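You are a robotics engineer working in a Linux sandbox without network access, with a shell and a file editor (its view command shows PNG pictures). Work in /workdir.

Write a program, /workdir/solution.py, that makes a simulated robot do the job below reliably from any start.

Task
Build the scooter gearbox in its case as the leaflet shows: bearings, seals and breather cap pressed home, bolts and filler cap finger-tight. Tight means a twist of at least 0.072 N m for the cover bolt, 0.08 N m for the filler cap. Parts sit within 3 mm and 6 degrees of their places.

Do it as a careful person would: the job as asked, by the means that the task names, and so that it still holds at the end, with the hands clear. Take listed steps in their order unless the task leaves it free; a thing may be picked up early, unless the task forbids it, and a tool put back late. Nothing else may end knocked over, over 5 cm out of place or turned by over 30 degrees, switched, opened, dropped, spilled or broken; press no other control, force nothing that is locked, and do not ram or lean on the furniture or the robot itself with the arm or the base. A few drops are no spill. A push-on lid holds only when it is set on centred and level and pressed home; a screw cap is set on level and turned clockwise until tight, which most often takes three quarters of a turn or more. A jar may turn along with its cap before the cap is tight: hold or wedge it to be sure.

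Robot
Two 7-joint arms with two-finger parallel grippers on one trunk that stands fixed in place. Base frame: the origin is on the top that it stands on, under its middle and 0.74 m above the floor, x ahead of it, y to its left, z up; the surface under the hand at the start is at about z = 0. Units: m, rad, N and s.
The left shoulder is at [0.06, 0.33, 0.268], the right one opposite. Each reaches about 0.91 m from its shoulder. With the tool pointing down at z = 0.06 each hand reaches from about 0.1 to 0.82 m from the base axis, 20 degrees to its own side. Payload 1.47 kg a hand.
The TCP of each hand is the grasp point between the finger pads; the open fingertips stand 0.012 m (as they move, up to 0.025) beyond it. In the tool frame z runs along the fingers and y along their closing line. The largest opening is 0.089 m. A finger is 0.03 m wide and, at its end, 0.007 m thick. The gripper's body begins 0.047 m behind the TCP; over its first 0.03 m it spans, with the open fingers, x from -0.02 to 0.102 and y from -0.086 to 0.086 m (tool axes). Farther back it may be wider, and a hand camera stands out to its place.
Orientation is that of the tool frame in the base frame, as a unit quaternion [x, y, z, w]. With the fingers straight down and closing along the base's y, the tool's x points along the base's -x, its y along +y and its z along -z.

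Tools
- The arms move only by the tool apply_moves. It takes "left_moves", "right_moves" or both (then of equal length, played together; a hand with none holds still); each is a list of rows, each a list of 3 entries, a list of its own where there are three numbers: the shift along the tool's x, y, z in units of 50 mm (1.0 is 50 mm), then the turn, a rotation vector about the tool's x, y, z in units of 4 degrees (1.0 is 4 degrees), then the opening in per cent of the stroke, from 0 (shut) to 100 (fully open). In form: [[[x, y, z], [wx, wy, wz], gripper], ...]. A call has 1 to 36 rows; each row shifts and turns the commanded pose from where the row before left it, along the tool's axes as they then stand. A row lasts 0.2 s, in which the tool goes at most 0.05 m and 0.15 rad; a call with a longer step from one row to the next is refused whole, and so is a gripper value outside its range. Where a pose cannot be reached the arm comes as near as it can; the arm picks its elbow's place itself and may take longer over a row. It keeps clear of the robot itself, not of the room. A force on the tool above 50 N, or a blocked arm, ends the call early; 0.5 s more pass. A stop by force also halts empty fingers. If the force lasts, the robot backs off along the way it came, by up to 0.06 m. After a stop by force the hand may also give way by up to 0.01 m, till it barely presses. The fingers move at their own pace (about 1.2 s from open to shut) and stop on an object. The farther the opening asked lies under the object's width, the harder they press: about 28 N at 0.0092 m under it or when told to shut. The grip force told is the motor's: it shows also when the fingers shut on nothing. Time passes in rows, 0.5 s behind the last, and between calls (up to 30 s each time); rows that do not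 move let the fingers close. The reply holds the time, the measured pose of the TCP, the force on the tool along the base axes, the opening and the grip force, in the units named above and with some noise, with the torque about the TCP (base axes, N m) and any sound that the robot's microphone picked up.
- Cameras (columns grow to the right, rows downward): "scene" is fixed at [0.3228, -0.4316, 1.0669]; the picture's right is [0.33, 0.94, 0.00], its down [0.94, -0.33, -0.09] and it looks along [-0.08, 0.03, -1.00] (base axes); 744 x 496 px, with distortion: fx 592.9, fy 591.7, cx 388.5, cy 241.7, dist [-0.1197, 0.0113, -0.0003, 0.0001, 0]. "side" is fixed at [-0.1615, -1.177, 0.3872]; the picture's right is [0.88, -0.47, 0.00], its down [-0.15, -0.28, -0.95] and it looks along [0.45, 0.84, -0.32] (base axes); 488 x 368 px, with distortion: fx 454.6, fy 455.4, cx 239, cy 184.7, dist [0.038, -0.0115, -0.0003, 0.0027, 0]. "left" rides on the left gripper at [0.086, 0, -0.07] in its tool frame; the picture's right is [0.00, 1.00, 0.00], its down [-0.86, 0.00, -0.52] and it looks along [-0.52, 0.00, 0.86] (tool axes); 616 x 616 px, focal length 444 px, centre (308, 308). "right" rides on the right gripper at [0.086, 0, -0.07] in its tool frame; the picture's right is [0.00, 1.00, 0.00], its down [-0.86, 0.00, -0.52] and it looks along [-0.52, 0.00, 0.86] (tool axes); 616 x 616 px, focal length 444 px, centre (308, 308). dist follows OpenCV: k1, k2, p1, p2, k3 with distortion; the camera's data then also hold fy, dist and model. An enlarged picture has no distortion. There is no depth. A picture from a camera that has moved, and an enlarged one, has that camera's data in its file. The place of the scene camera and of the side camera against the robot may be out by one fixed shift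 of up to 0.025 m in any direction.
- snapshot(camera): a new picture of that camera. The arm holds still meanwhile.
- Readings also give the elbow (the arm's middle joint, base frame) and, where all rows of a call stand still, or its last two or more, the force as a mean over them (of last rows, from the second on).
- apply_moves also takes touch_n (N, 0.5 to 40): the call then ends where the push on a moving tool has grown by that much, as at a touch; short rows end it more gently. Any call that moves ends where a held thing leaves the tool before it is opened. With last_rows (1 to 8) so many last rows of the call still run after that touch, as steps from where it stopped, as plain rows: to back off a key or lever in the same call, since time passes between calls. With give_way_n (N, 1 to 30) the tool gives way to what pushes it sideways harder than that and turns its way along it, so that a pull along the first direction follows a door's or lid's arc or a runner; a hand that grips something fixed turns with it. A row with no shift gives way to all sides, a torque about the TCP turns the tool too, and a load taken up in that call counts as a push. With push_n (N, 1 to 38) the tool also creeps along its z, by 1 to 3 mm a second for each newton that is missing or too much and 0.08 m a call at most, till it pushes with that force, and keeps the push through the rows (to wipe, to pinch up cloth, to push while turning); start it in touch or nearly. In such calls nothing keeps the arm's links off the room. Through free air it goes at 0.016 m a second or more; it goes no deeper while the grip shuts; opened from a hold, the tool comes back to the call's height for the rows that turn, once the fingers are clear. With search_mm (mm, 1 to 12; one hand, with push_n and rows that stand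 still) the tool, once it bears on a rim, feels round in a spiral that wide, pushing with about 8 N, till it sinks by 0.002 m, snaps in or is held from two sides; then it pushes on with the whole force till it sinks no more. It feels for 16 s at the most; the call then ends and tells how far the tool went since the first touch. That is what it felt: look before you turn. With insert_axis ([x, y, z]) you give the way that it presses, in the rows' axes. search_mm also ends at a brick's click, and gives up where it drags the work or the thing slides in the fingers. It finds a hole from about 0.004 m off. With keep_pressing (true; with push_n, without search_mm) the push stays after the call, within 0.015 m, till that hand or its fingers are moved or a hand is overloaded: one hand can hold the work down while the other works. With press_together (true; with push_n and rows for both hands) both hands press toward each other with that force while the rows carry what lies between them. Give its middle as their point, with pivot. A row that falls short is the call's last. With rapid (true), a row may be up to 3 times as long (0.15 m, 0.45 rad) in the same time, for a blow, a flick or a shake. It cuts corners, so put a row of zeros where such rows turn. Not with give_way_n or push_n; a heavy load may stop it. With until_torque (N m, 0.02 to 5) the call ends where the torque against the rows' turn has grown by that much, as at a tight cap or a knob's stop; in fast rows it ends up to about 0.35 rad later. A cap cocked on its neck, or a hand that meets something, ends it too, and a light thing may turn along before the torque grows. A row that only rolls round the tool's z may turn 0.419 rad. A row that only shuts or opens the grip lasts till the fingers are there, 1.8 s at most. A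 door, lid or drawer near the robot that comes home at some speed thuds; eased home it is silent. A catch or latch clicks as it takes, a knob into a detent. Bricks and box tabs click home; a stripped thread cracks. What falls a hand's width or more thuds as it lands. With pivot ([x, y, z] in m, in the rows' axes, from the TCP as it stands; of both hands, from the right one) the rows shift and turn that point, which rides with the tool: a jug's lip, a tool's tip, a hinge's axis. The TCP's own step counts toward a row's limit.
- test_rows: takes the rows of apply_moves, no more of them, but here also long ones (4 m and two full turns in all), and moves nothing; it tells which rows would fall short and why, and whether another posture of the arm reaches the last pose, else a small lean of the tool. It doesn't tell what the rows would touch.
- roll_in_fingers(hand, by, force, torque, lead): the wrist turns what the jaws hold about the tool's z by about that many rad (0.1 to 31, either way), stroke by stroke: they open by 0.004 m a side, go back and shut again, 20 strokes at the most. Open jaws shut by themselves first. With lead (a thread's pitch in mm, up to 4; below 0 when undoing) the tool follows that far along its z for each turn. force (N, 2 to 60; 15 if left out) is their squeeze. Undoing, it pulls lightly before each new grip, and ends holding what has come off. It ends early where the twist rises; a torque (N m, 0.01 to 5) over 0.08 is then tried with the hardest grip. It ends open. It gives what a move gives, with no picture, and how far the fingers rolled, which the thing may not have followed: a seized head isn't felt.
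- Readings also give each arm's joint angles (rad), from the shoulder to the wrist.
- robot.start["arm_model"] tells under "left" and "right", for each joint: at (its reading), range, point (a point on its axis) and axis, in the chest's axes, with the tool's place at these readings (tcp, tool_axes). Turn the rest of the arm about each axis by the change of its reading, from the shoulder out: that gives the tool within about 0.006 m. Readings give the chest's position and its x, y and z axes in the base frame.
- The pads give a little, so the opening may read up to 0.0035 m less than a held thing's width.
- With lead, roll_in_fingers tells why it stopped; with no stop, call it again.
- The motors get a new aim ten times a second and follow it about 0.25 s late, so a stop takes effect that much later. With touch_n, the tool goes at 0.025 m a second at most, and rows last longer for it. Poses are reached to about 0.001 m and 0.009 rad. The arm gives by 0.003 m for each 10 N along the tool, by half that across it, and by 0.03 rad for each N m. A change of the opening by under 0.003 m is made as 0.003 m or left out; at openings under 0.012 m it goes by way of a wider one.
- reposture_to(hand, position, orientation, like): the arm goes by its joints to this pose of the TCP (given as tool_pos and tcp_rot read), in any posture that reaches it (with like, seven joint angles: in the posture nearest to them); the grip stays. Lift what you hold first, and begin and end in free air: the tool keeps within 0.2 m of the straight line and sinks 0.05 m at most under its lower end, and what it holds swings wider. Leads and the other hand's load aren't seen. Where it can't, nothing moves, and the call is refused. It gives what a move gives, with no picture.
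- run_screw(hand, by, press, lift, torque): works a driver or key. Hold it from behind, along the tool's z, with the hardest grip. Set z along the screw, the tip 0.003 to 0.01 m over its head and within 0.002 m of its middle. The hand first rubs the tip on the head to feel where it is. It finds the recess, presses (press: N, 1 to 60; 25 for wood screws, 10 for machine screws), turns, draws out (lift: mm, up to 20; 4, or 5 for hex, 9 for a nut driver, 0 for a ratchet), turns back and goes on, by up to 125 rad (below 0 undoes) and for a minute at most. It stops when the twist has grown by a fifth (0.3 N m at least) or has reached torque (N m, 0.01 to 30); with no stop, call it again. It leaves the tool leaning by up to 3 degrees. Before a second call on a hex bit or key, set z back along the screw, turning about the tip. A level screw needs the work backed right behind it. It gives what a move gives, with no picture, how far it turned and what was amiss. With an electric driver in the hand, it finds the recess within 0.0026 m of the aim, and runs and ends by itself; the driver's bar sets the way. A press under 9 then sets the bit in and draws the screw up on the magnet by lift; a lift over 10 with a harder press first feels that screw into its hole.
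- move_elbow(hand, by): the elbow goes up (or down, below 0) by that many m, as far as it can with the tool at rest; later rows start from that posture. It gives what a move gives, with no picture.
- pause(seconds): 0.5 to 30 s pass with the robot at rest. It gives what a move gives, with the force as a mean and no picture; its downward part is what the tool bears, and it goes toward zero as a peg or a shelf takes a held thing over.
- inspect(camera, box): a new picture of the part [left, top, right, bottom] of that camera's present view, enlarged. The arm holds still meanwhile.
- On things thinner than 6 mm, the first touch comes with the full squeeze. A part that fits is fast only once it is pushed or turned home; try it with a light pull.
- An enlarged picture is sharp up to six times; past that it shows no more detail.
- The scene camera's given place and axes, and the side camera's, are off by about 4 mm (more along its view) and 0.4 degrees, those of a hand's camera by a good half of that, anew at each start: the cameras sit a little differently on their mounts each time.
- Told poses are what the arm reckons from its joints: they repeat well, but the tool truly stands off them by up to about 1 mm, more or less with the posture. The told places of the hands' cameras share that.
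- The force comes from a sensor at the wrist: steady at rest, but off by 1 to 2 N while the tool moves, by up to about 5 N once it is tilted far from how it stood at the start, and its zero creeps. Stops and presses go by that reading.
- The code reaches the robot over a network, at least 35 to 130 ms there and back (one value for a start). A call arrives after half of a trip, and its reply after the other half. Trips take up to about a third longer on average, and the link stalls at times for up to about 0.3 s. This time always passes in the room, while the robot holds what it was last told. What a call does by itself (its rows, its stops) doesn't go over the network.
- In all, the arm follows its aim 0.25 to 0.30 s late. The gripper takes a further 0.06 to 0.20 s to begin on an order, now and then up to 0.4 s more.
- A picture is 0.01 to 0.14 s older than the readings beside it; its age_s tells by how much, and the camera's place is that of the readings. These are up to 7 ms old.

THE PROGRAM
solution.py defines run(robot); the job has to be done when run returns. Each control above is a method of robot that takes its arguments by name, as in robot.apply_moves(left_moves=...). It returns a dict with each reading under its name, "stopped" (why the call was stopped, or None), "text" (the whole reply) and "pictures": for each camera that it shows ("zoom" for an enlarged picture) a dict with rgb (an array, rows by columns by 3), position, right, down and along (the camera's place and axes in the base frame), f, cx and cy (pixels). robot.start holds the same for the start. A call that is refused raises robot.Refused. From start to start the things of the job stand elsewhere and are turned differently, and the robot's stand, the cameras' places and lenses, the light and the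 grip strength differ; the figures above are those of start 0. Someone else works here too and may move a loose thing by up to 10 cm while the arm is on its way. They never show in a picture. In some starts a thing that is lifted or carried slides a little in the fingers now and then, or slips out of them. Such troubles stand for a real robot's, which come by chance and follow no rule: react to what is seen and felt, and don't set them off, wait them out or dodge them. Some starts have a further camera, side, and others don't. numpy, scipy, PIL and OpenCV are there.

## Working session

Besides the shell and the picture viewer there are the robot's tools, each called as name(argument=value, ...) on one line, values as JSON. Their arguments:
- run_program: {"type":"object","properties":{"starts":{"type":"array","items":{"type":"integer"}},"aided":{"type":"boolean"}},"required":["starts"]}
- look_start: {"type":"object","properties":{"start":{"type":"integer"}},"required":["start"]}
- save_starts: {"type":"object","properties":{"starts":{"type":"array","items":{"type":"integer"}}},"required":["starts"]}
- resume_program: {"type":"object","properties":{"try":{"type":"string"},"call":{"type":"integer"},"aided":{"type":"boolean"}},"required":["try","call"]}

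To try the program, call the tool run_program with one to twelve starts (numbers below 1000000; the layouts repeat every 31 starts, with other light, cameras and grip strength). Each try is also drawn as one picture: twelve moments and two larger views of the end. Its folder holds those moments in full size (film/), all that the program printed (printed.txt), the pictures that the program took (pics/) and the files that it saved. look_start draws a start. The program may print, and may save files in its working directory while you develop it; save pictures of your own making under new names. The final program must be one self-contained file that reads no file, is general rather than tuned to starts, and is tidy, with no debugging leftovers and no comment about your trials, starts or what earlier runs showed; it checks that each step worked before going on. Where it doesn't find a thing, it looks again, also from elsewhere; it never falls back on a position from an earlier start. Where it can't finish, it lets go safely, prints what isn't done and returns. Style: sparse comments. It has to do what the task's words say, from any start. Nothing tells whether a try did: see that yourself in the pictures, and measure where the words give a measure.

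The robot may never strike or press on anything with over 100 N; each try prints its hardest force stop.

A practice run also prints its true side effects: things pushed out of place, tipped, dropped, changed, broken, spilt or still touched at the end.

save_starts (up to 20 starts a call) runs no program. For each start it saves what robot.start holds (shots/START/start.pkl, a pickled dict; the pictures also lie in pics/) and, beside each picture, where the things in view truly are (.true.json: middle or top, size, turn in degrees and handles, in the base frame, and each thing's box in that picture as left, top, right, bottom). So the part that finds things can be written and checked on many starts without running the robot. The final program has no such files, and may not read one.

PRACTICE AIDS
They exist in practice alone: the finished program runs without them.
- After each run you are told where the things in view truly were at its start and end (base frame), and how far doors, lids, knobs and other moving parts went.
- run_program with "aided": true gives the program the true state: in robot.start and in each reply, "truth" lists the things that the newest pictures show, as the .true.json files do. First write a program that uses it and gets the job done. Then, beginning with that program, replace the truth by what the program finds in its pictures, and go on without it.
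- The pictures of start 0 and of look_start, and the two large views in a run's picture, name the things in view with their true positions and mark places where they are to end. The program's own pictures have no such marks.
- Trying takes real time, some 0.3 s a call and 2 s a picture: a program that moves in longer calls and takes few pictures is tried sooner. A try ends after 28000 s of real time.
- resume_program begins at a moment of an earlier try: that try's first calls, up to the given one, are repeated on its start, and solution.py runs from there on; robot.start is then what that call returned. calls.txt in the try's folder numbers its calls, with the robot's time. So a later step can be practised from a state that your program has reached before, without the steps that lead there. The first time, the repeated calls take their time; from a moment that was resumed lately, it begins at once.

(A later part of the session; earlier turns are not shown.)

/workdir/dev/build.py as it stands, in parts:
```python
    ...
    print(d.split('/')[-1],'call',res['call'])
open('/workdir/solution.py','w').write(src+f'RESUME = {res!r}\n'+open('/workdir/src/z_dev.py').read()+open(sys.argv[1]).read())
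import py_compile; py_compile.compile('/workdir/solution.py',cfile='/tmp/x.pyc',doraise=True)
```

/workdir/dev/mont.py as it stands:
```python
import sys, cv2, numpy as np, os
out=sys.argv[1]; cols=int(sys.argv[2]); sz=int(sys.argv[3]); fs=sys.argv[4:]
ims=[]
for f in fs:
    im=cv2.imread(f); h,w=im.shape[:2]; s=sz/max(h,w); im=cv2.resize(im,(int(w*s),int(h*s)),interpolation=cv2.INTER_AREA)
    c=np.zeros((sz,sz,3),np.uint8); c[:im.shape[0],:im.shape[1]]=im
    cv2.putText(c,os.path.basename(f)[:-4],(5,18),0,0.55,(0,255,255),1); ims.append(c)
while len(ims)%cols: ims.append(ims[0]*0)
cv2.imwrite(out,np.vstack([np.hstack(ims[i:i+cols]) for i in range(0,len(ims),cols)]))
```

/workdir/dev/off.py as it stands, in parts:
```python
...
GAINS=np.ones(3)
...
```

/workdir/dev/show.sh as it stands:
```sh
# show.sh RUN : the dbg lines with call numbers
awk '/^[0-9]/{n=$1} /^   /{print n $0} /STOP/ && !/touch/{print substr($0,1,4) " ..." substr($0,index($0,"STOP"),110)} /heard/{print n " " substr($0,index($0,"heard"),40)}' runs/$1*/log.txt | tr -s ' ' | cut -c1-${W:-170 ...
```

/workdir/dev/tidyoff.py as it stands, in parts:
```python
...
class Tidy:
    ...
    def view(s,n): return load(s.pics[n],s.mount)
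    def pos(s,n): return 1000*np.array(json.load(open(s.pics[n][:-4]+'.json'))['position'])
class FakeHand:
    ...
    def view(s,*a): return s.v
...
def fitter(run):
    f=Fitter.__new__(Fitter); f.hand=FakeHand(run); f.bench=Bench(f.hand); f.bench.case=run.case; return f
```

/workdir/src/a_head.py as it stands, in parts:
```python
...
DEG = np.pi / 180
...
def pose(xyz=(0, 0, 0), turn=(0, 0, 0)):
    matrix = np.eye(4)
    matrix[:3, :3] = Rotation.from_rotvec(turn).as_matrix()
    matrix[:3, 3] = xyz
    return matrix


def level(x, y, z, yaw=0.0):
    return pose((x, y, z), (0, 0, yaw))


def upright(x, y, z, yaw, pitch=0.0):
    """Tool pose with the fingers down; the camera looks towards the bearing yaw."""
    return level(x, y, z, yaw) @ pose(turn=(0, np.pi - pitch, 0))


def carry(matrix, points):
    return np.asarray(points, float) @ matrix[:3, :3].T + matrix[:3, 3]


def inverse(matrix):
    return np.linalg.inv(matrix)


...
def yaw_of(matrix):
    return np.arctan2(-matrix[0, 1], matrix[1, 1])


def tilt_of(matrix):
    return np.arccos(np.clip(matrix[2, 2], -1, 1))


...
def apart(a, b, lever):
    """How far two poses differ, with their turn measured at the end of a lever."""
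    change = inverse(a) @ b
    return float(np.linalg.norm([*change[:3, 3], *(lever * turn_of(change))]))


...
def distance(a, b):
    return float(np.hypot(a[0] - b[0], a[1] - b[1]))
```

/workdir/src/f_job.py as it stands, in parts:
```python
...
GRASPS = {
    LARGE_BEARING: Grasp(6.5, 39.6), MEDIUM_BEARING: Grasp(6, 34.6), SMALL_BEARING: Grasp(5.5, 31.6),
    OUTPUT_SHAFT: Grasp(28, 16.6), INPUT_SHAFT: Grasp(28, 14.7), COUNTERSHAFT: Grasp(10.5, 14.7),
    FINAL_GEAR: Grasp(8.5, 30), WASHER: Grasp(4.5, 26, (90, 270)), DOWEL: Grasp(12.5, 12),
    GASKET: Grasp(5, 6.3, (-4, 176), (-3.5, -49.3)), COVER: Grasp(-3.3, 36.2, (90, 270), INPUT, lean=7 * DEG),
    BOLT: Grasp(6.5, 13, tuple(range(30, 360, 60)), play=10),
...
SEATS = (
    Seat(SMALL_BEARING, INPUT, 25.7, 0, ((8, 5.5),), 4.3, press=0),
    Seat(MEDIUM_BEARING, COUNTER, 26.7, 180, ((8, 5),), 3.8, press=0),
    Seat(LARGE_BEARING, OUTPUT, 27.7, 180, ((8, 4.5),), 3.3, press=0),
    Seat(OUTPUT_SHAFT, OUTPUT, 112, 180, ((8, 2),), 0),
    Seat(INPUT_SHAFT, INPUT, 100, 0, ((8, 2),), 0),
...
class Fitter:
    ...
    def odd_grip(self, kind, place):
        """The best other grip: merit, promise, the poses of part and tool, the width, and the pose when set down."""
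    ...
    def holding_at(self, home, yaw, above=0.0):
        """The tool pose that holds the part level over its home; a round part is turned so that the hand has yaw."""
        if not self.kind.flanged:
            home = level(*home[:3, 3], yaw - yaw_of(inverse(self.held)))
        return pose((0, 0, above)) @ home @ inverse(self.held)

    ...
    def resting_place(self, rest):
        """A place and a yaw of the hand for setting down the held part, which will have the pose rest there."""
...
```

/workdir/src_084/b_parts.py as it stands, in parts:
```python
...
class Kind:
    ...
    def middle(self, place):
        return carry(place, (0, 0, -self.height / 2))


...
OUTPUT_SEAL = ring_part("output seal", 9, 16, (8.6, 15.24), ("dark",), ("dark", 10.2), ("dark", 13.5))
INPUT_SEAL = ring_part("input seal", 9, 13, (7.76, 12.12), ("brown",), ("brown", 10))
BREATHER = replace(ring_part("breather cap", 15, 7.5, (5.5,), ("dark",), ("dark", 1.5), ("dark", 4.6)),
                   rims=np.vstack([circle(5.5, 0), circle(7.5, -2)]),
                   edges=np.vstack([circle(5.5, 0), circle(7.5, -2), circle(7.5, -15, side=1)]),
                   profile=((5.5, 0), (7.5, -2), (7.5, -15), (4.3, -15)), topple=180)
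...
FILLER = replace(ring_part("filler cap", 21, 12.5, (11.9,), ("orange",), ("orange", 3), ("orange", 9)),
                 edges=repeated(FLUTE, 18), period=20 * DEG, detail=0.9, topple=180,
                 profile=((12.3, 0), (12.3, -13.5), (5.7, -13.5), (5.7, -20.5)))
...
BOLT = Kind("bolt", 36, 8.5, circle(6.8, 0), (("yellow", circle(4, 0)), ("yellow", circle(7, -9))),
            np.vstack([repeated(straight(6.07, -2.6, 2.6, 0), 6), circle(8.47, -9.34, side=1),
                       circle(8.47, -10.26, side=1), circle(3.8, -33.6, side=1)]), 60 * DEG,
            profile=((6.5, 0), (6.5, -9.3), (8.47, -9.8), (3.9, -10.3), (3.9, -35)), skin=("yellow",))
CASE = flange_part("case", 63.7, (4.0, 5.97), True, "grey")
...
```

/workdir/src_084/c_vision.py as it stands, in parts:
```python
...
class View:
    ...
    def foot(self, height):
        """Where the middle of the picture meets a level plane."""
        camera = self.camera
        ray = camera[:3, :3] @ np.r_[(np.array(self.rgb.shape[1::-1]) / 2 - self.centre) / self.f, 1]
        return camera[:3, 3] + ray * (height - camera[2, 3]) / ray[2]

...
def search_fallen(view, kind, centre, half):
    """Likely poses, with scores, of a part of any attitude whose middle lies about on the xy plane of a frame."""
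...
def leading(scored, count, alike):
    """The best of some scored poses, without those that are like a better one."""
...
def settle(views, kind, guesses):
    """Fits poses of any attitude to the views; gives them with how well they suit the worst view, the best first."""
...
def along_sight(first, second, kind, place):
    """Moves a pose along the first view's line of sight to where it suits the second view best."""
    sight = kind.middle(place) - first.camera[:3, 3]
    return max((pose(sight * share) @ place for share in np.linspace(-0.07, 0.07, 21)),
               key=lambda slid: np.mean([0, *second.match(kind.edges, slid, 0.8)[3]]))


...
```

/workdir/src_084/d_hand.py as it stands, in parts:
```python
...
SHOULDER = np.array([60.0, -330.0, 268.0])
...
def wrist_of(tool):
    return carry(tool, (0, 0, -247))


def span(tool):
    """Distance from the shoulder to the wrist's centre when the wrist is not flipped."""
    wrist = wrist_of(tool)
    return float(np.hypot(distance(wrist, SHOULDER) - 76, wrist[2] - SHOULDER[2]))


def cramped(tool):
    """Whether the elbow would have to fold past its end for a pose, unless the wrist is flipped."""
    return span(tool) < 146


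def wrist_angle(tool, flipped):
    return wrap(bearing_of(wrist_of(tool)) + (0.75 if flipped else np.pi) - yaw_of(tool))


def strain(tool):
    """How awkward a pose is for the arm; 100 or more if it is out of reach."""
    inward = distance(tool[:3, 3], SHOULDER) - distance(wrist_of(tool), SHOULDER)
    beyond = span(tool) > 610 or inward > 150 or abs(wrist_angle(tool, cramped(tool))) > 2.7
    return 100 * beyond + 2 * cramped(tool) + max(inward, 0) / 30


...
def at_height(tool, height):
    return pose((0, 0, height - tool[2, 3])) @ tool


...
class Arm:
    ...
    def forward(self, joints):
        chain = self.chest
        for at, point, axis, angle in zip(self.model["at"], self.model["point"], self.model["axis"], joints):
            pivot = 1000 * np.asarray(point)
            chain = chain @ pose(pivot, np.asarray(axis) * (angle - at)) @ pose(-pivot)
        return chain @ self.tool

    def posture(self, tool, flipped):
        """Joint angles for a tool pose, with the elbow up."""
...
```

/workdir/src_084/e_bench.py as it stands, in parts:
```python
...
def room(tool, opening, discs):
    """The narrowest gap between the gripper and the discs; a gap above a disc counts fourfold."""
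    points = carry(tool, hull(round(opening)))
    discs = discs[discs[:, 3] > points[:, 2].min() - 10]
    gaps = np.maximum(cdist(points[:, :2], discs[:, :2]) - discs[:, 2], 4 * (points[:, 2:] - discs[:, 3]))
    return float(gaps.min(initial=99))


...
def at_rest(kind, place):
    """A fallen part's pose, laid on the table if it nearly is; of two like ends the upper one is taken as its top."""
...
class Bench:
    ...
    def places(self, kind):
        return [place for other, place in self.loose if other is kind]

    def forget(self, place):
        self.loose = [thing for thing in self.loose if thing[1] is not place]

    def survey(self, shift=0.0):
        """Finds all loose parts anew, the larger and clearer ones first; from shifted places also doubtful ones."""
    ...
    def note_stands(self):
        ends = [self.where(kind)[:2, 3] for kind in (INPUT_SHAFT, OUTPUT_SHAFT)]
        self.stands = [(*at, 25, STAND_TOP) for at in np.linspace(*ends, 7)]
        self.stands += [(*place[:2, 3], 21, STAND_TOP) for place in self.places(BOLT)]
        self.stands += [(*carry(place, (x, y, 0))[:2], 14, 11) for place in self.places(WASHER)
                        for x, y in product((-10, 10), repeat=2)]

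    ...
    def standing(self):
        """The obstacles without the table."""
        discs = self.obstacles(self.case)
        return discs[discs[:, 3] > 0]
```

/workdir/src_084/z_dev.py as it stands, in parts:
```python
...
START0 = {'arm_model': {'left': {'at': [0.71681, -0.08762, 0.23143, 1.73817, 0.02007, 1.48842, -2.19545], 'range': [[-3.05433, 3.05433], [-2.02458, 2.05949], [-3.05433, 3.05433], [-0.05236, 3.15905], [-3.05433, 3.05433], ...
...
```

resume_program(try="084_start826", call=679, aided=true)

```text
start 826: the program ran to its end; ended at 927 s after 71 calls; force stops 0; side effects: none; picture: runs/088_start826/film.png
truly, at the start (base frame, m): input shaft middle [0.439, -0.358, 0.047], turned -116.0 degrees; countershaft middle [0.402, -0.435, 0.032], turned -116.0 degrees; output shaft middle [0.365, -0.511, 0.052], turned -116.0 degrees; final gear middle [0.265, -0.65, 0.011], turned -89.0 degrees; thrust washer middle [0.359, -0.601, 0.015], turned -82.0 degrees; hollow dowel middle [0.178, -0.614, 0.009], turned -112.0 degrees; hollow dowel middle [0.181, -0.736, 0.009], turned -91.0 degrees; case gasket middle [0.395, -0.177, 0.013], turned -89.0 degrees; gearbox cover middle [0.213, -0.134, 0.009], turned -99.0 degrees; small ball bearing middle [0.102, -0.501, 0.005], turned -117.0 degrees; medium ball bearing middle [0.032, -0.605, 0.006], turned -70.0 degrees; large ball bearing middle [0.056, -0.745, 0.006], turned -114.0 degrees; cover bolt middle [0.426, -0.635, 0.018], turned -78.0 degrees; cover bolt middle [0.433, -0.67, 0.018], turned -78.0 degrees; cover bolt middle [0.441, -0.706, 0.018], turned -78.0 degrees; cover bolt middle [0.448, -0.741, 0.018], turned -78.0 degrees
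truly, at the end (base frame, m): input shaft middle [0.24, -0.373, 0.059], turned -117.0 degrees; countershaft middle [0.24, -0.423, 0.045], turned -130.0 degrees; output shaft middle [0.24, -0.477, 0.066], turned -126.0 degrees; final gear middle [0.24, -0.477, 0.054], turned -70.0 degrees; thrust washer middle [0.24, -0.423, 0.059], turned -88.0 degrees; hollow dowel middle [0.298, -0.413, 0.065], turned -67.0 degrees; hollow dowel middle [0.179, -0.475, 0.065], turned -95.0 degrees; case gasket middle [0.239, -0.431, 0.065], turned -90.0 degrees; gearbox cover middle [0.213, -0.134, 0.009], turned -99.0 degrees; small ball bearing middle [0.24, -0.373, 0.021], turned -59.0 degrees; large ball bearing middle [0.24, -0.477, 0.022], turned -71.0 degrees; cover bolt middle [0.426, -0.635, 0.018], turned -78.0 degrees; cover bolt middle [0.433, -0.67, 0.018], turned -78.0 degrees; cover bolt middle [0.441, -0.706, 0.018], turned -78.0 degrees; cover bolt middle [0.448, -0.741, 0.018], turned -78.0 degrees; small oil seal middle [0.344, -0.658, 0.005], turned -92.0 degrees
the gasket does not sit in its place; starting over
the part slipped out of the fingers; starting over
```

```bash
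cd /workdir && bash dev/show.sh 088 | cut -c1-130
```

```text
680 hold [ -0.26 -49.43 19.75] [-0.01 0.07 0.21] -0.13 [-0.08 -0.13] 0.66
681 locate [0.07 0.09 0.1 ] 0.02 0.54
682 lined [ 0.69 -0.33 0.38]
684 lined [-0.34 -0.06 -0.09]
686 fed 9.71 [-0.4 0. 1.4]
689 T case gasket [0.239, -0.434, 0.07] -88.00 4 [0.062, 0.078]
691 sight gasket [ 0.8 -1.71 4.92] [4. 1.36] 0.84
691 TROUBLE the gasket does not sit in its place
697 locate [ 0.5 0.17 -0.25] 0.05 0.45
698 revisit [ 0.6 -1.99 4.9 ] [3.75 1.43] 0.87 1.00
698 found [ 241.19 -432.04 69.36] 4.02
698 usual 11.39 4.02
703 look gasket [-0.19 -0.08 0.44] 57.20 4.16 0.88
706 grip 6.50 [-0. 0.32 0.51] [ 0.3 -0.3 -0.3] 27.80
707 ref [ 0.23 -49.44 20.1 ] [ 0.23 -49.14 19.91] [ 0.23 -49.14 19.91] [0.03 0.11] 0.68
708 carry [133. 133. 137. 137.] 36.43
709 ...STOP stopped in row 5 (right hand): the held thing left the tool; the commanded pose is now the measured one
709 TROUBLE the part slipped out of the fingers
716 locate [ 0.07 0.03 -0.35] 0.01 0.49
717 revisit [-2.79 -6.89 9.87] [-0.18 0.04] 0.89 1.00
717 found [ 237.4 -437.06 74.23] 0.18
717 usual 7.78 0.18
722 look gasket [0.43 0.34 0.32] 61.95 0.12 0.88
725 grip 6.50 [0.65 0.17 0.74] [ 0.2 -0.3 -0.3] 27.40
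726 ref [ 0.19 -48.77 20.15] [ 0.81 -49.68 19.94] [ 0.82 -49.68 19.94] [0.02 0.1 ] 0.66
727 carry [129. 129. 129. 129.] 36.42
729 hold [ 0.81 -49.68 19.94] [-0.49 0.19 -0.49] 0.65 [0.01 0.15] 0.63
730 locate [0.2 0.02 0.18] -0.01 0.58
732 hold [ 0.33 -49.49 19.44] [-0.11 -0.16 -0.06] 0.11 [-0. 0.21] 0.62
733 locate [ 0.24 -0.01 0.43] -0.01 0.53
734 lined [0.83 0.73 1.31]
736 lined [ 0.27 -0.17 1.37]
743 fed 4.17 [-0.2 0.1 0. ]
747 T case gasket [0.239, -0.431, 0.065] -90.00 0 [0.064, 0.066]
749 sight gasket [-0.02 0.2 -0.62] [ 0.02 -0.1 ] 0.82
```

```bash
cd /workdir && cat > dev/ends.py <<'E'
import sys,glob,cv2,numpy as np
ims=[]
for d in sorted(glob.glob(f'/workdir/runs/{sys.argv[1]}_*')):
    im=cv2.imread(d+'/film.png')[600:1000,760:1160].copy()
    cv2.putText(im,d[-3:],(5,390),0,0.8,(255,255,255),2); ims.append(im)
while len(ims)%4: ims.append(ims[0]*0)
cv2.imwrite(sys.argv[2],np.vstack([np.hstack(ims[i:i+4]) for i in range(0,len(ims),4)]))
E
python dev/ends.py 084 /tmp/ends084.png; python - <<'E'
exec(open('/workdir/dev/tidyoff.py').read())
r=Tidy('084_start827')
L=[l.split() for l in open(r.dir+'/calls.txt') if l[0].isdigit()]
pc=[int(l[0]) for l in L if l[3] in ('inspect','snapshot')]
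print(' | '.join(f"{c}/{n} {' '.join(map(str,r.pos(n).round().astype(int)))}" for c,n in zip(pc,r.order) if 620<n<1250))
E
```

```text
583/630 386 -373 250 | 589/636 488 -697 175 | 593/640 485 -699 124 | 596/644 292 -421 211 | 597/645 292 -421 211 | 599/647 291 -421 200 | 600/648 291 -421 200 | 624/673 256 -260 177 | 628/678 206 -273 172 | 632/683 247 -258 170 | 647/698 186 -292 222 | 654/705 447 -568 176 | 658/709 452 -566 124 | 661/712 396 -572 215 | 664/716 456 -573 162 | 673/725 454 -574 156 | 684/736 455 -575 155 | 702/754 456 -572 154 | 712/764 455 -572 155 | 725/778 453 -573 156 | 755/808 452 -565 176 | 759/812 447 -566 125 | 762/815 400 -573 212 | 763/816 400 -573 212 | 765/818 400 -573 203 | 766/819 400 -573 203 | 789/844 369 -598 177 | 793/848 409 -559 174 | 797/853 250 -526 170 | 801/857 406 -471 172 | 811/867 343 -432 222 | 815/871 427 -751 176 | 819/875 419 -745 124 | 822/878 297 -586 211 | 823/879 297 -586 211 | 825/881 296 -586 200 | 826/882 296 -586 200 | 850/907 262 -601 175 | 854/912 185 -458 174 | 858/916 277 -597 170 | 871/930 325 -548 222 | 875/934 419 -770 175 | 879/938 429 -780 125 | 888/947 420 -514 350 | 889/948 420 -514 350 | 890/949 420 -514 350 | 893/952 382 -637 350 | 896/955 421 -538 350 | 897/956 421 -538 350 | 898/957 421 -538 350 | 901/960 503 -438 350 | 943/1003 80 -580 350 | 944/1004 80 -580 350 | 947/1007 -45 -612 350 | 950/1010 91 -709 350 | 953/1013 81 -580 349 | 954/1014 81 -580 349 | 957/1017 210 -591 350 | 960/1020 93 -708 350 | 963/1023 -30 -580 349 | 966/1026 80 -691 350 | 994/1058 420 -740 350 | 995/1059 420 -740 350 | 996/1060 420 -740 350 | 999/1063 340 -841 349 | 1002/1066 421 -728 349 | 1003/1067 421 -728 349 | 1004/1068 421 -728 349 | 1007/1071 530 -659 350 | 1035/1103 419 -741 350 | 1036/1104 419 -741 350 | 1039/1107 339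 -843 350 | 1042/1110 421 -726 350 | 1043/1111 421 -726 350 | 1046/1114 529 -657 349 | 1049/1117 484 -811 192 | 1053/1121 477 -813 143 | 1056/1124 411 -349 213 | 1057/1125 411 -349 213 | 1059/1127 410 -349 202 | 1060/1128 410 -349 202 | 1081/1150 398 -386 179 | 1085/1154 240 -351 173 | 1089/1159 404 -375 170 | 1099/1169 400 -301 222 | 1103/1173 367 -795 148 | 1107/1177 368 -795 98 | 1110/1180 290 -562 227 | 1111/1181 290 -562 227 | 1113/1183 290 -562 216 | 1114/1184 290 -562 216 | 1140/1210 290 -562 228 | 1144/1214 404 -738 149 | 1148/1218 404 -740 98 | 1151/1221 290 -457 215 | 1152/1222 290 -458 215 | 1154/1224 290 -458 203 | 1155/1225 290 -458 203
```

View /tmp/ends084.png

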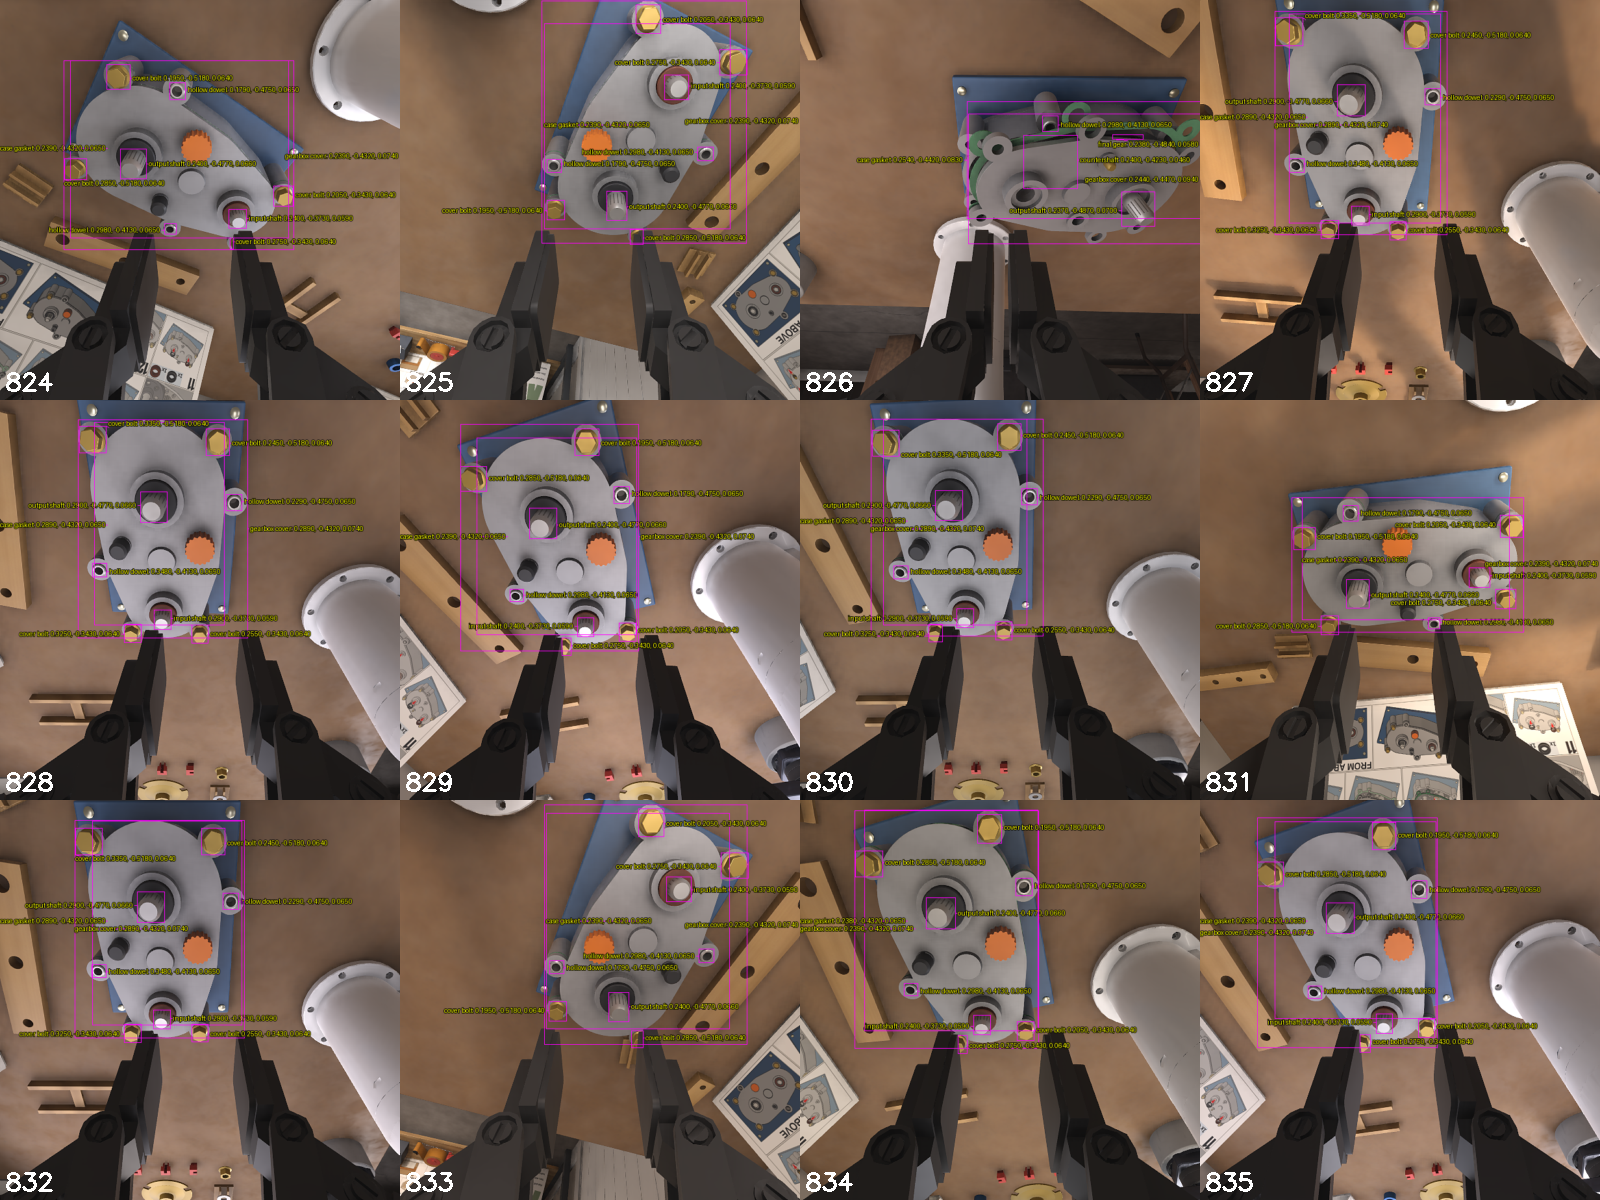

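```bash
cd /workdir && sed -n '966,1053p' runs/084_start827/calls.txt | awk '{printf "%s %s %s | ", $1,$2,substr($4,1,3)}'; P=runs/084_start827/pics; python dev/mont.py /tmp/m827.png 4 350 $P/956_zoom.png $P/1014_zoom.png $P/1058_zoom.png $P/1067_zoom.png $P/1103_zoom.png $P/1114_zoom.png $P/1117_zoom.png $P/1121_zoom.png; grep -h "out of reach" runs/*/log.txt | cut -c1-420 | tail -6
```

```text
966 1638.3 ins | 967 1643.1 rep | 968 1644.7 app | 969 1646.7 app | 970 1648.9 app | 971 1650.4 app | 972 1652.2 app | 973 1654.2 app | 974 1656.6 rep | 975 1658.1 rep | 976 1659.5 rep | 977 1660.7 rep | 978 1661.6 rep | 979 1662.5 rep | 980 1664.2 rep | 981 1665.3 rep | 982 1666.2 rep | 983 1667.1 rep | 984 1668.1 app | 985 1675.9 app | 986 1678.2 app | 987 1679.0 app | 988 1680.4 app | 989 1682.5 app | 990 1683.8 app | 991 1686.9 rep | 992 1687.9 app | 993 1689.9 app | 994 1690.1 ins | 995 1692.8 ins | 996 1694.5 ins | 997 1700.6 rep | 998 1701.6 app | 999 1701.8 ins | 1000 1703.3 rep | 1001 1704.4 app | 1002 1704.5 ins | 1003 1706.3 ins | 1004 1708.1 ins | 1005 1714.1 rep | 1006 1715.2 app | 1007 1715.3 ins | 1008 1718.7 rep | 1009 1720.3 app | 1010 1722.2 app | 1011 1724.5 app | 1012 1726.1 app | 1013 1727.9 app | 1014 1729.8 app | 1015 1731.3 rep | 1016 1732.7 rep | 1017 1734.1 rep | 1018 1735.1 rep | 1019 1736.2 rep | 1020 1737.2 rep | 1021 1738.1 rep | 1022 1739.0 rep | 1023 1739.9 rep | 1024 1740.8 rep | 1025 1741.8 app | 1026 1749.6 app | 1027 1751.2 app | 1028 1752.0 app | 1029 1753.4 app | 1030 1755.3 app | 1031 1756.5 app | 1032 1759.5 rep | 1033 1760.6 app | 1034 1762.6 app | 1035 1762.7 ins | 1036 1765.6 ins | 1037 1771.6 rep | 1038 1772.7 app | 1039 1772.8 ins | 1040 1775.1 rep | 1041 1776.9 app | 1042 1777.0 ins | 1043 1778.9 ins | 1044 1785.0 rep | 1045 1786.0 app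 | 1046 1786.2 ins | 1047 1789.9 rep | 1048 1791.3 app | 1049 1791.4 ins | 1050 1793.5 app | 1051 1795.7 app | 1052 1797.3 app | 1053 1797.5 ins | 1334 apply_ r7 d=[-0.   0.2 95.7] w=[0. 0. 0.] g=48.2 touch_n=5 -> t=1973 p=[135.8 -93.8  65.3] yaw=4.5 tilt=[-0.1  0.3] F=[ 0.3  0.  -0.8] T=[-0.01  0.08  0.03] o=47.9/0 || right hand out of reach, approached as far as the arm can: row 6 (row 6: joint 1 at its end (1 is at the shoulder); short by 0.007 m and 0.0 rad)
1358 apply_ r7 d=[ 0.5  0.1 95.9] w=[ 0.   0.  -0.1] g=48.2 touch_n=5 -> t=2026 p=[135.9 -94.4  64.9] yaw=4.2 tilt=[-0.3  0.1] F=[-0.1  0.5 -0.9] T=[-0.06  0.01  0.03] o=47.9/0 || right hand out of reach, approached as far as the arm can: row 6 (row 6: joint 1 at its end (1 is at the shoulder); short by 0.007 m and 0.0 rad)
1382 apply_ r7 d=[-0.4  0.2 95.7] w=[0. 0. 0.] g=48.2 touch_n=5 -> t=2079 p=[135.5 -95.5  64.6] yaw=4.4 tilt=[-0.1  0.2] F=[ 0.   0.2 -0.9] T=[-0.03  0.03  0.02] o=47.9/0 || right hand out of reach, approached as far as the arm can: row 6 (row 6: joint 1 at its end (1 is at the shoulder); short by 0.006 m and 0.0 rad)
1406 apply_ r7 d=[-0.1  0.5 95.8] w=[0. 0. 0.] g=48.2 touch_n=5 -> t=2130 p=[135.4 -94.7  65.7] yaw=4.1 tilt=[0.1 0.1] F=[ 0.1  0.  -0.7] T=[-0.01  0.04  0.03] o=47.9/0 || right hand out of reach, approached as far as the arm can: row 6 (row 6: joint 1 at its end (1 is at the shoulder); short by 0.007 m and 0.0 rad)
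1430 apply_ r7 d=[-0.2 -0.2 95.4] w=[ 0.   0.  -0.1] g=48.2 touch_n=5 -> t=2180 p=[135.1 -94.6  66.1] yaw=4.2 tilt=[-0.2 -0. ] F=[ 0.   0.  -0.7] T=[-0.01  0.03  0.02] o=47.9/0 || right hand out of reach, approached as far as the arm can: row 6 (row 6: joint 1 at its end (1 is at the shoulder); short by 0.007 m and 0.0 rad)
1454 apply_ r7 d=[-0.3  0.3 95.6] w=[0. 0. 0.] g=48.2 touch_n=5 -> t=2232 p=[135.4 -95.2  65.1] yaw=4.2 tilt=[-0.2 -0. ] F=[-0.1  0.7 -0.6] T=[-0.11  0.02  0.02] o=47.9/0 || right hand out of reach, approached as far as the arm can: row 6 (row 6: joint 1 at its end (1 is at the shoulder); short by 0.007 m and 0.0 rad)
```

View /tmp/m827.png

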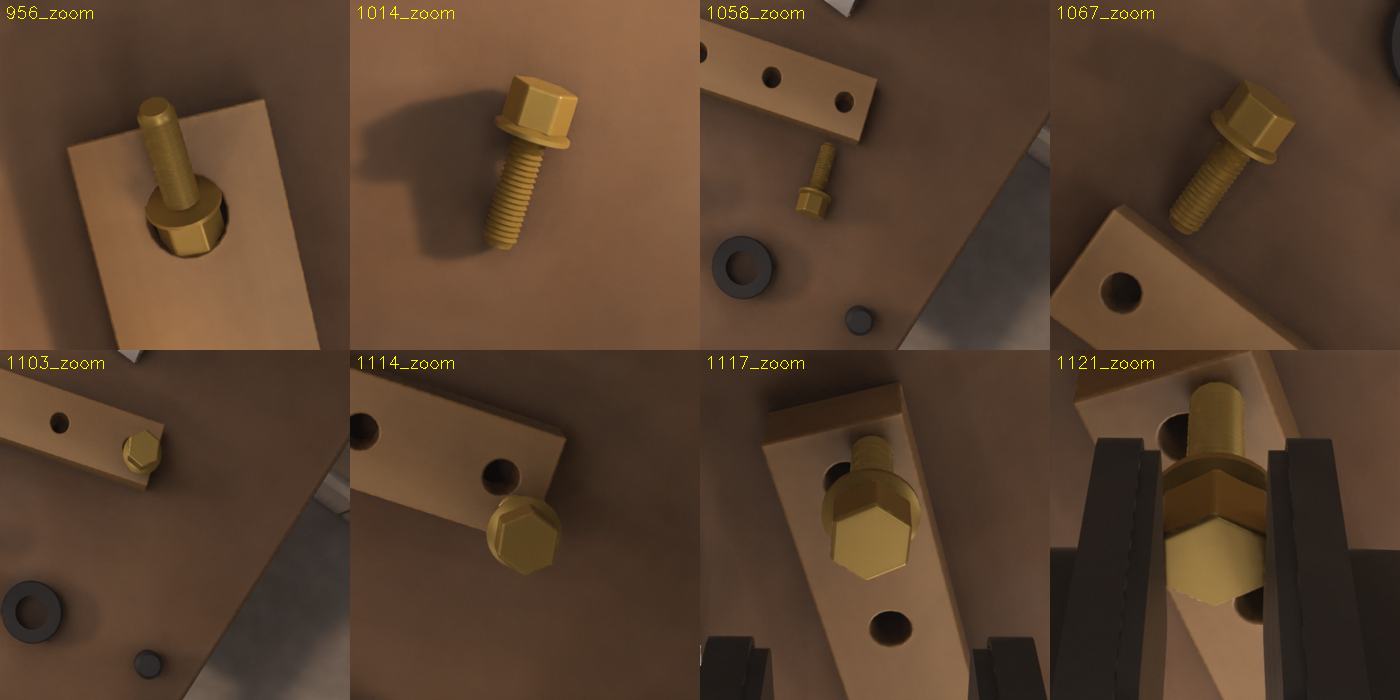

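```bash
cd /workdir && grep -c "out of reach" runs/*/log.txt | grep -v ":0"; python - <<'E'
exec(open('/workdir/dev/tidyoff.py').read())
src=open('/workdir/src/z_dev.py').read(); exec([l for l in src.splitlines() if l.startswith('START0')][0])
arm=Arm(START0,'right')
def stretch(tool):
    x,y,z=carry(inverse(tool),SHOULDER); return np.hypot(np.hypot(x,y)-76,z+247)
def err(t,fl=False): return apart(arm.forward(arm.posture(t,fl)),t,100)
for pitch in (-60,60):
  for yaw in range(0,360,30):
    t=upright(489,-720,32,yaw*DEG,pitch*DEG)@pose((0,0,-18)); h=at_height(t,260)
    print(pitch,yaw,f'span {span(t):.0f} strain {strain(t):.0f} stretch {stretch(t):.0f} {stretch(h):.0f} err {err(t):.1f} {err(h):.1f}')
E
```

```text
runs/015_start0/log.txt:1
runs/015_start5/log.txt:1
runs/016_start0/log.txt:10
runs/033_start0/log.txt:2
runs/034_start501/log.txt:4
runs/035_start516/log.txt:3
runs/047_start607/log.txt:10
runs/047_start609/log.txt:7
runs/048_start607/log.txt:3
runs/049_start619/log.txt:4
runs/051_start650/log.txt:11
runs/051_start666/log.txt:1
runs/051_start700/log.txt:10
-60 0 span 697 strain 100 stretch 718 732 err 33.2 44.6
-60 30 span 618 strain 100 stretch 626 635 err 0.1 0.1
-60 60 span 511 strain 0 stretch 510 515 err 0.1 0.1
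-60 90 span 396 strain 4 stretch 401 398 err 0.1 0.3
-60 120 span 310 strain 107 stretch 351 326 err 0.1 0.7
-60 150 span 301 strain 107 stretch 351 321 err 0.1 0.1
-60 180 span 377 strain 4 stretch 386 380 err 0.1 0.3
-60 210 span 490 strain 1 stretch 488 492 err 0.1 0.1
-60 240 span 600 strain 0 stretch 606 614 err 0.1 0.1
-60 270 span 685 strain 100 stretch 704 717 err 26.2 35.9
-60 300 span 733 strain 100 stretch 762 781 err 57.1 76.8
-60 330 span 737 strain 100 stretch 767 787 err 59.8 81.2
60 0 span 377 strain 4 stretch 386 380 err 0.1 0.3
60 30 span 490 strain 1 stretch 488 492 err 0.1 0.1
60 60 span 600 strain 0 stretch 606 614 err 0.1 0.1
60 90 span 685 strain 100 stretch 704 717 err 26.2 35.9
60 120 span 733 strain 100 stretch 762 781 err 57.1 76.8
60 150 span 737 strain 100 stretch 767 787 err 59.9 81.3
60 180 span 697 strain 100 stretch 718 732 err 33.3 44.6
60 210 span 618 strain 100 stretch 626 635 err 0.1 0.1
60 240 span 511 strain 0 stretch 510 515 err 0.1 0.1
60 270 span 396 strain 4 stretch 401 398 err 0.1 0.3
60 300 span 310 strain 107 stretch 351 326 err 0.1 0.8
60 330 span 301 strain 107 stretch 351 321 err 0.1 0.2
```

```bash
cd /workdir && grep -h "out of reach" runs/051_start650/log.txt runs/051_start666/log.txt runs/049*/log.txt runs/048*/log.txt | sed 's/.*p=/p=/; s/F=.*can://' | cut -c1-200 | sort | uniq | head -12;  python - <<'E'
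exec(open('/workdir/dev/tidyoff.py').read())
src=open('/workdir/src/z_dev.py').read(); exec([l for l in src.splitlines() if l.startswith('START0')][0])
arm=Arm(START0,'right')
def stretch(tool):
    x,y,z=carry(inverse(tool),SHOULDER); return np.hypot(np.hypot(x,y)-76,z+247)
for pitch in (-60,60):
  for yaw in range(0,360,15):
    t=upright(489,-720,32,yaw*DEG,pitch*DEG)@pose((0,0,-18)); h=at_height(t,260)
    if strain(t)<100: print(pitch,yaw,f'span {span(t):.0f} strain {strain(t):.1f} stretch {stretch(t):.0f} {stretch(h):.0f} wa {wrist_angle(t,False):.2f}',arm.posture(t,False),arm.posture(h,False))
E
```

```text
p=[ 113.4 -428.2  202.8] yaw=121.9 tilt=[-5.3  8.6]  row 1 (row 1: the arm would meet the robot's body; short by 0.026 m and 0.0 rad)
p=[ 127.2 -105.    55.1] yaw=-0.1 tilt=[-0.2  0.2]  row 7 (row 7: joint 1 at its end (1 is at the shoulder); short by 0.011 m and 0.0 rad)
p=[ 127.3 -106.1   55.1] yaw=0.2 tilt=[-0.3  0.1]  row 7 (row 7: joint 1 at its end (1 is at the shoulder); short by 0.011 m and 0.0 rad)
p=[ 127.6 -104.6   55.8] yaw=-0.1 tilt=[-0.1  0.5]  row 7 (row 7: joint 1 at its end (1 is at the shoulder); short by 0.011 m and 0.0 rad)
p=[ 127.6 -105.3   55.6] yaw=0.1 tilt=[-0.2 -0. ]  row 7 (row 7: joint 1 at its end (1 is at the shoulder); short by 0.011 m and 0.0 rad)
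p=[ 127.6 -105.9   55.2] yaw=0.2 tilt=[-0.3  0.2]  row 7 (row 7: joint 1 at its end (1 is at the shoulder); short by 0.011 m and 0.0 rad)
p=[ 127.7 -104.5   55.7] yaw=0.1 tilt=[-0.3  0.3]  row 7 (row 7: joint 1 at its end (1 is at the shoulder); short by 0.011 m and 0.0 rad)
p=[ 127.7 -105.1   55.5] yaw=-0.0 tilt=[-0.1  0.2]  row 7 (row 7: joint 1 at its end (1 is at the shoulder); short by 0.011 m and 0.0 rad)
p=[ 127.8 -104.7   55.5] yaw=-0.0 tilt=[-0.1  0.3]  row 7 (row 7: joint 1 at its end (1 is at the shoulder); short by 0.011 m and 0.0 rad)
p=[ 127.9 -105.4   56.1] yaw=0.2 tilt=[-0.2  0.2]  row 7 (row 7: joint 1 at its end (1 is at the shoulder); short by 0.012 m and 0.0 rad)
p=[ 128.  -105.7   54.9] yaw=0.3 tilt=[-0.2  0.2]  row 7 (row 7: joint 1 at its end (1 is at the shoulder); short by 0.011 m and 0.0 rad)
p=[ 134.7 -196.2  209.9] yaw=150.0 tilt=[0.1 0.2]  row 2 (row 2: the arm would meet the robot's body; short by 0.016 m and 0.0 rad)
-60 45 span 567 strain 0.0 stretch 569 577 wa 1.99 [ 0.18  1.19 -0.85  1.4  -0.19  1.21  2.04] [ 0.26  0.89 -1.02  1.35 -0.3   1.46  1.8 ]
-60 60 span 511 strain 0.0 stretch 510 515 wa 1.76 [ 0.41  1.19 -1.01  1.74 -0.13  0.83  1.9 ] [ 0.57  0.89 -1.31  1.71 -0.22  1.07  1.63]
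-60 75 span 453 strain 1.9 stretch 452 453 wa 1.50 [ 0.57  1.23 -1.11  2.01 -0.06  0.45  1.75] [ 0.78  0.95 -1.5   2.   -0.1   0.69  1.41]
-60 90 span 396 strain 3.7 stretch 401 398 wa 1.21 [ 0.63  1.26 -1.14  2.22  0.02  0.05  1.58] [-0.07  0.11 -0.4   2.12 -1.32  0.89  2.  ]
-60 180 span 377 strain 4.3 stretch 386 380 wa -1.10 [-2.1   1.26  1.13  2.28 -0.04 -0.1  -1.51] [-1.17  0.05  0.2   2.17  1.42  0.8  -2.  ]
-60 195 span 432 strain 2.6 stretch 432 432 wa -1.40 [-2.08  1.25  1.13  2.09  0.03  0.3  -1.69] [-2.3   0.95  1.54  2.09  0.06  0.56 -1.33]
-60 210 span 490 strain 0.7 stretch 488 492 wa -1.67 [-1.95  1.2   1.06  1.84  0.11  0.69 -1.85] [-2.13  0.92  1.39  1.82  0.17  0.93 -1.55]
-60 225 span 547 strain 0.0 stretch 548 554 wa -1.91 [-1.74  1.18  0.91  1.53  0.17  1.07 -1.99] [-1.85  0.87  1.12  1.49  0.29  1.32 -1.76]
-60 240 span 600 strain 0.0 stretch 606 614 wa -2.13 [-1.49  1.25  0.75  1.13  0.19  1.46 -2.11] [-1.54  0.98  0.89  1.05  0.29  1.71 -1.86]
60 0 span 377 strain 4.3 stretch 386 380 wa 2.04 [-2.1   1.26  1.13  2.28 -0.04 -0.1   1.63] [-1.17  0.05  0.2   2.17  1.42  0.8   1.14]
60 15 span 432 strain 2.6 stretch 432 432 wa 1.74 [-2.08  1.25  1.13  2.09  0.03  0.3   1.45] [-2.3   0.95  1.54  2.09  0.06  0.56  1.81]
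60 30 span 490 strain 0.7 stretch 488 492 wa 1.48 [-1.95  1.2   1.06  1.84  0.11  0.69  1.29] [-2.13  0.92  1.39  1.82  0.17  0.93  1.59]
60 45 span 547 strain 0.0 stretch 548 554 wa 1.24 [-1.74  1.18  0.91  1.53  0.17  1.07  1.15] [-1.85  0.87  1.12  1.49  0.29  1.32  1.39]
60 60 span 600 strain 0.0 stretch 606 614 wa 1.01 [-1.49  1.25  0.75  1.13  0.19  1.46  1.03] [-1.54  0.98  0.89  1.05  0.29  1.71  1.28]
60 225 span 567 strain 0.0 stretch 569 577 wa -1.15 [ 0.18  1.19 -0.85  1.4  -0.19  1.21 -1.1 ] [ 0.27  0.89 -1.02  1.35 -0.3   1.46 -1.34]
60 240 span 511 strain 0.0 stretch 510 515 wa -1.39 [ 0.41  1.19 -1.01  1.74 -0.13  0.83 -1.24] [ 0.57  0.89 -1.31  1.71 -0.22  1.07 -1.51]
60 255 span 453 strain 1.9 stretch 452 453 wa -1.64 [ 0.57  1.23 -1.11  2.01 -0.06  0.45 -1.39] [ 0.78  0.95 -1.5   2.   -0.1   0.69 -1.73]
60 270 span 396 strain 3.7 stretch 401 398 wa -1.93 [ 0.63  1.26 -1.14  2.22  0.02  0.05 -1.56] [-0.07  0.11 -0.4   2.12 -1.32  0.89 -1.14]
```

```bash
cd /workdir && cat > /tmp/d.py <<'E'
exec(open('/workdir/dev/tidyoff.py').read())
src=open('/workdir/src/z_dev.py').read(); exec([l for l in src.splitlines() if l.startswith('START0')][0])
arm=Arm(START0,'right')
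def stretch(tool):
    x,y,z=carry(inverse(tool),SHOULDER); return np.hypot(np.hypot(x,y)-76,z+247)
r=Tidy('084_start827'); f=fitter(r); b=f.bench; f.missed=[]; f.grasp=GRASPS[BOLT]; f.hand.gains=GAINS
b.overlook=lambda s:[r.view(n) for n in r.order[:14]]; case=b.case; b.case=None
b.survey(); b.forget(b.places(CASE)[0]); b.case=case; b.fitted=[(CASE,case)]; b.note_stands()
far=max(b.places(BOLT),key=lambda p:distance(p[:3,3],SHOULDER))
for seat in SEATS[:15]: b.fitted.append((seat.kind,case@level(*seat.spot,seat.height-CASE.top)))
b.loose=[t for t in b.loose if t[0] in (OUTPUT_SEAL,INPUT_SEAL,BREATHER,FILLER)]; print([(k.name,p[:2,3]) for k,p in b.loose])
f.origin=(far,0); f.kind=BOLT
for a,c in ((1014,1017),(1067,1071)):
    v,w=r.view(a),r.view(c); look=BOLT.fallen
    g=search_fallen(v,look,level(*v.foot(8)),15); fits=settle([v],look,leading(g,8,lambda a,b:a[:3,2]@b[:3,2]>0.95))
    sc,p=settle([v,w],look,[along_sight(v,w,look,q) for _,q in fits[:3]])[0]; p=at_rest(BOLT,p); print(sc,BOLT.middle(p),p[:3,2])
    _,prom,place,tool,width,rest=f.odd_grip(BOLT,p); print('grip',prom,tool[:3,3],tool[:3,2],yaw_of(tool)/DEG,width,tilt_of(rest)/DEG,cramped(tool),arm.posture(tool,cramped(tool)))
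    f.held=inverse(tool)@place@inverse(rest); f.held[1,3]=0; f.hand.opening=width
    pl,yaw=f.resting_place(rest); t=f.holding_at(pl,yaw); h=at_height(t,260)
    print('rest',pl[:3,3],yaw/DEG,t[:3,3],t[:3,2],wrist_of(t),'strain',strain(t),span(t),stretch(t),stretch(h),room(t,width+6,b.standing()))
    q=arm.posture(h,False); print(q,apart(arm.forward(q),h,100))
    for y in range(0,360,15):
        t=f.holding_at(pl,y*DEG); print(y,f'{strain(t):.0f}/{room(t,width+6,b.standing()):.0f}/{stretch(at_height(t,260)):.0f}',end='  ')
    print()
E
time python /tmp/d.py
```

```text
    missing [] [0.94 1.   1.05]
[('output seal', array([ 396.45, -714.67])), ('input seal', array([ 402.96, -653.33])), ('filler cap', array([ 279.99, -736.21])), ('breather cap', array([ 405.5 , -782.14]))]
0.6442114248465287 [  80.39 -579.67    6.87] [-0.98  0.07  0.18]
grip 6 [  54.53 -577.84   29.57] [ 0.86 -0.06 -0.5 ] 175.95245729576754 14.386773142445909 0.0 False [-3.    0.37  0.71  2.66  0.67  1.02 -2.78]
rest [ 488.14 -720.32   36.  ] 119.99999999999999 [ 496.99 -735.65   46.56] [-0.17  0.3  -0.94] [ 539.23 -808.81  278.67] strain 0.0 601.533407164656 606.7582758092334 654.8849980205974 4.509201621965943
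[-0.81  1.    0.09  0.4   0.03  2.06  0.31] 2.914351988709628
0 2/5/481  15 1/5/503  30 1/5/529  45 0/5/556  60 0/5/582  75 0/5/607  90 0/5/628  105 0/5/644  120 0/5/655  135 0/-15/659  150 0/-31/657  165 0/-42/649  180 0/-43/634  195 0/-35/615  210 0/-43/591  225 0/-42/565  240 0/-31/538  255 1/-16/512  270 2/5/488  285 2/5/470  300 103/5/457  315 103/5/452  330 103/5/454  345 2/5/464  
0.7129551568453906 [ 454.39 -726.95    6.87] [-0.96 -0.21  0.18]
grip 6 [ 429.09 -732.62   29.57] [ 0.84  0.19 -0.5 ] -167.38596938994067 14.386773142445909 0.0 False [-2.2   1.24  1.12  2.15  0.02  0.31 -1.73]
rest [ 488.14 -720.32   36.  ] 119.99999999999999 [ 496.99 -735.65   46.56] [-0.17  0.3  -0.94] [ 539.23 -808.81  278.67] strain 0.0 601.5334071646561 606.7582758092335 654.8849980205975 4.5092016219659286
[-0.81  1.    0.09  0.4   0.03  2.06  0.31] 2.914352028244551
0 2/5/481  15 1/5/503  30 1/5/529  45 0/5/556  60 0/5/582  75 0/5/607  90 0/5/628  105 0/5/644  120 0/5/655  135 0/-15/659  150 0/-31/657  165 0/-42/649  180 0/-43/634  195 0/-35/615  210 0/-43/591  225 0/-42/565  240 0/-31/538  255 1/-16/512  270 2/5/488  285 2/5/470  300 103/5/457  315 103/5/452  330 103/5/454  345 2/5/464  
real	0m30.571s
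user	0m31.510s
sys	0m0.512s
```

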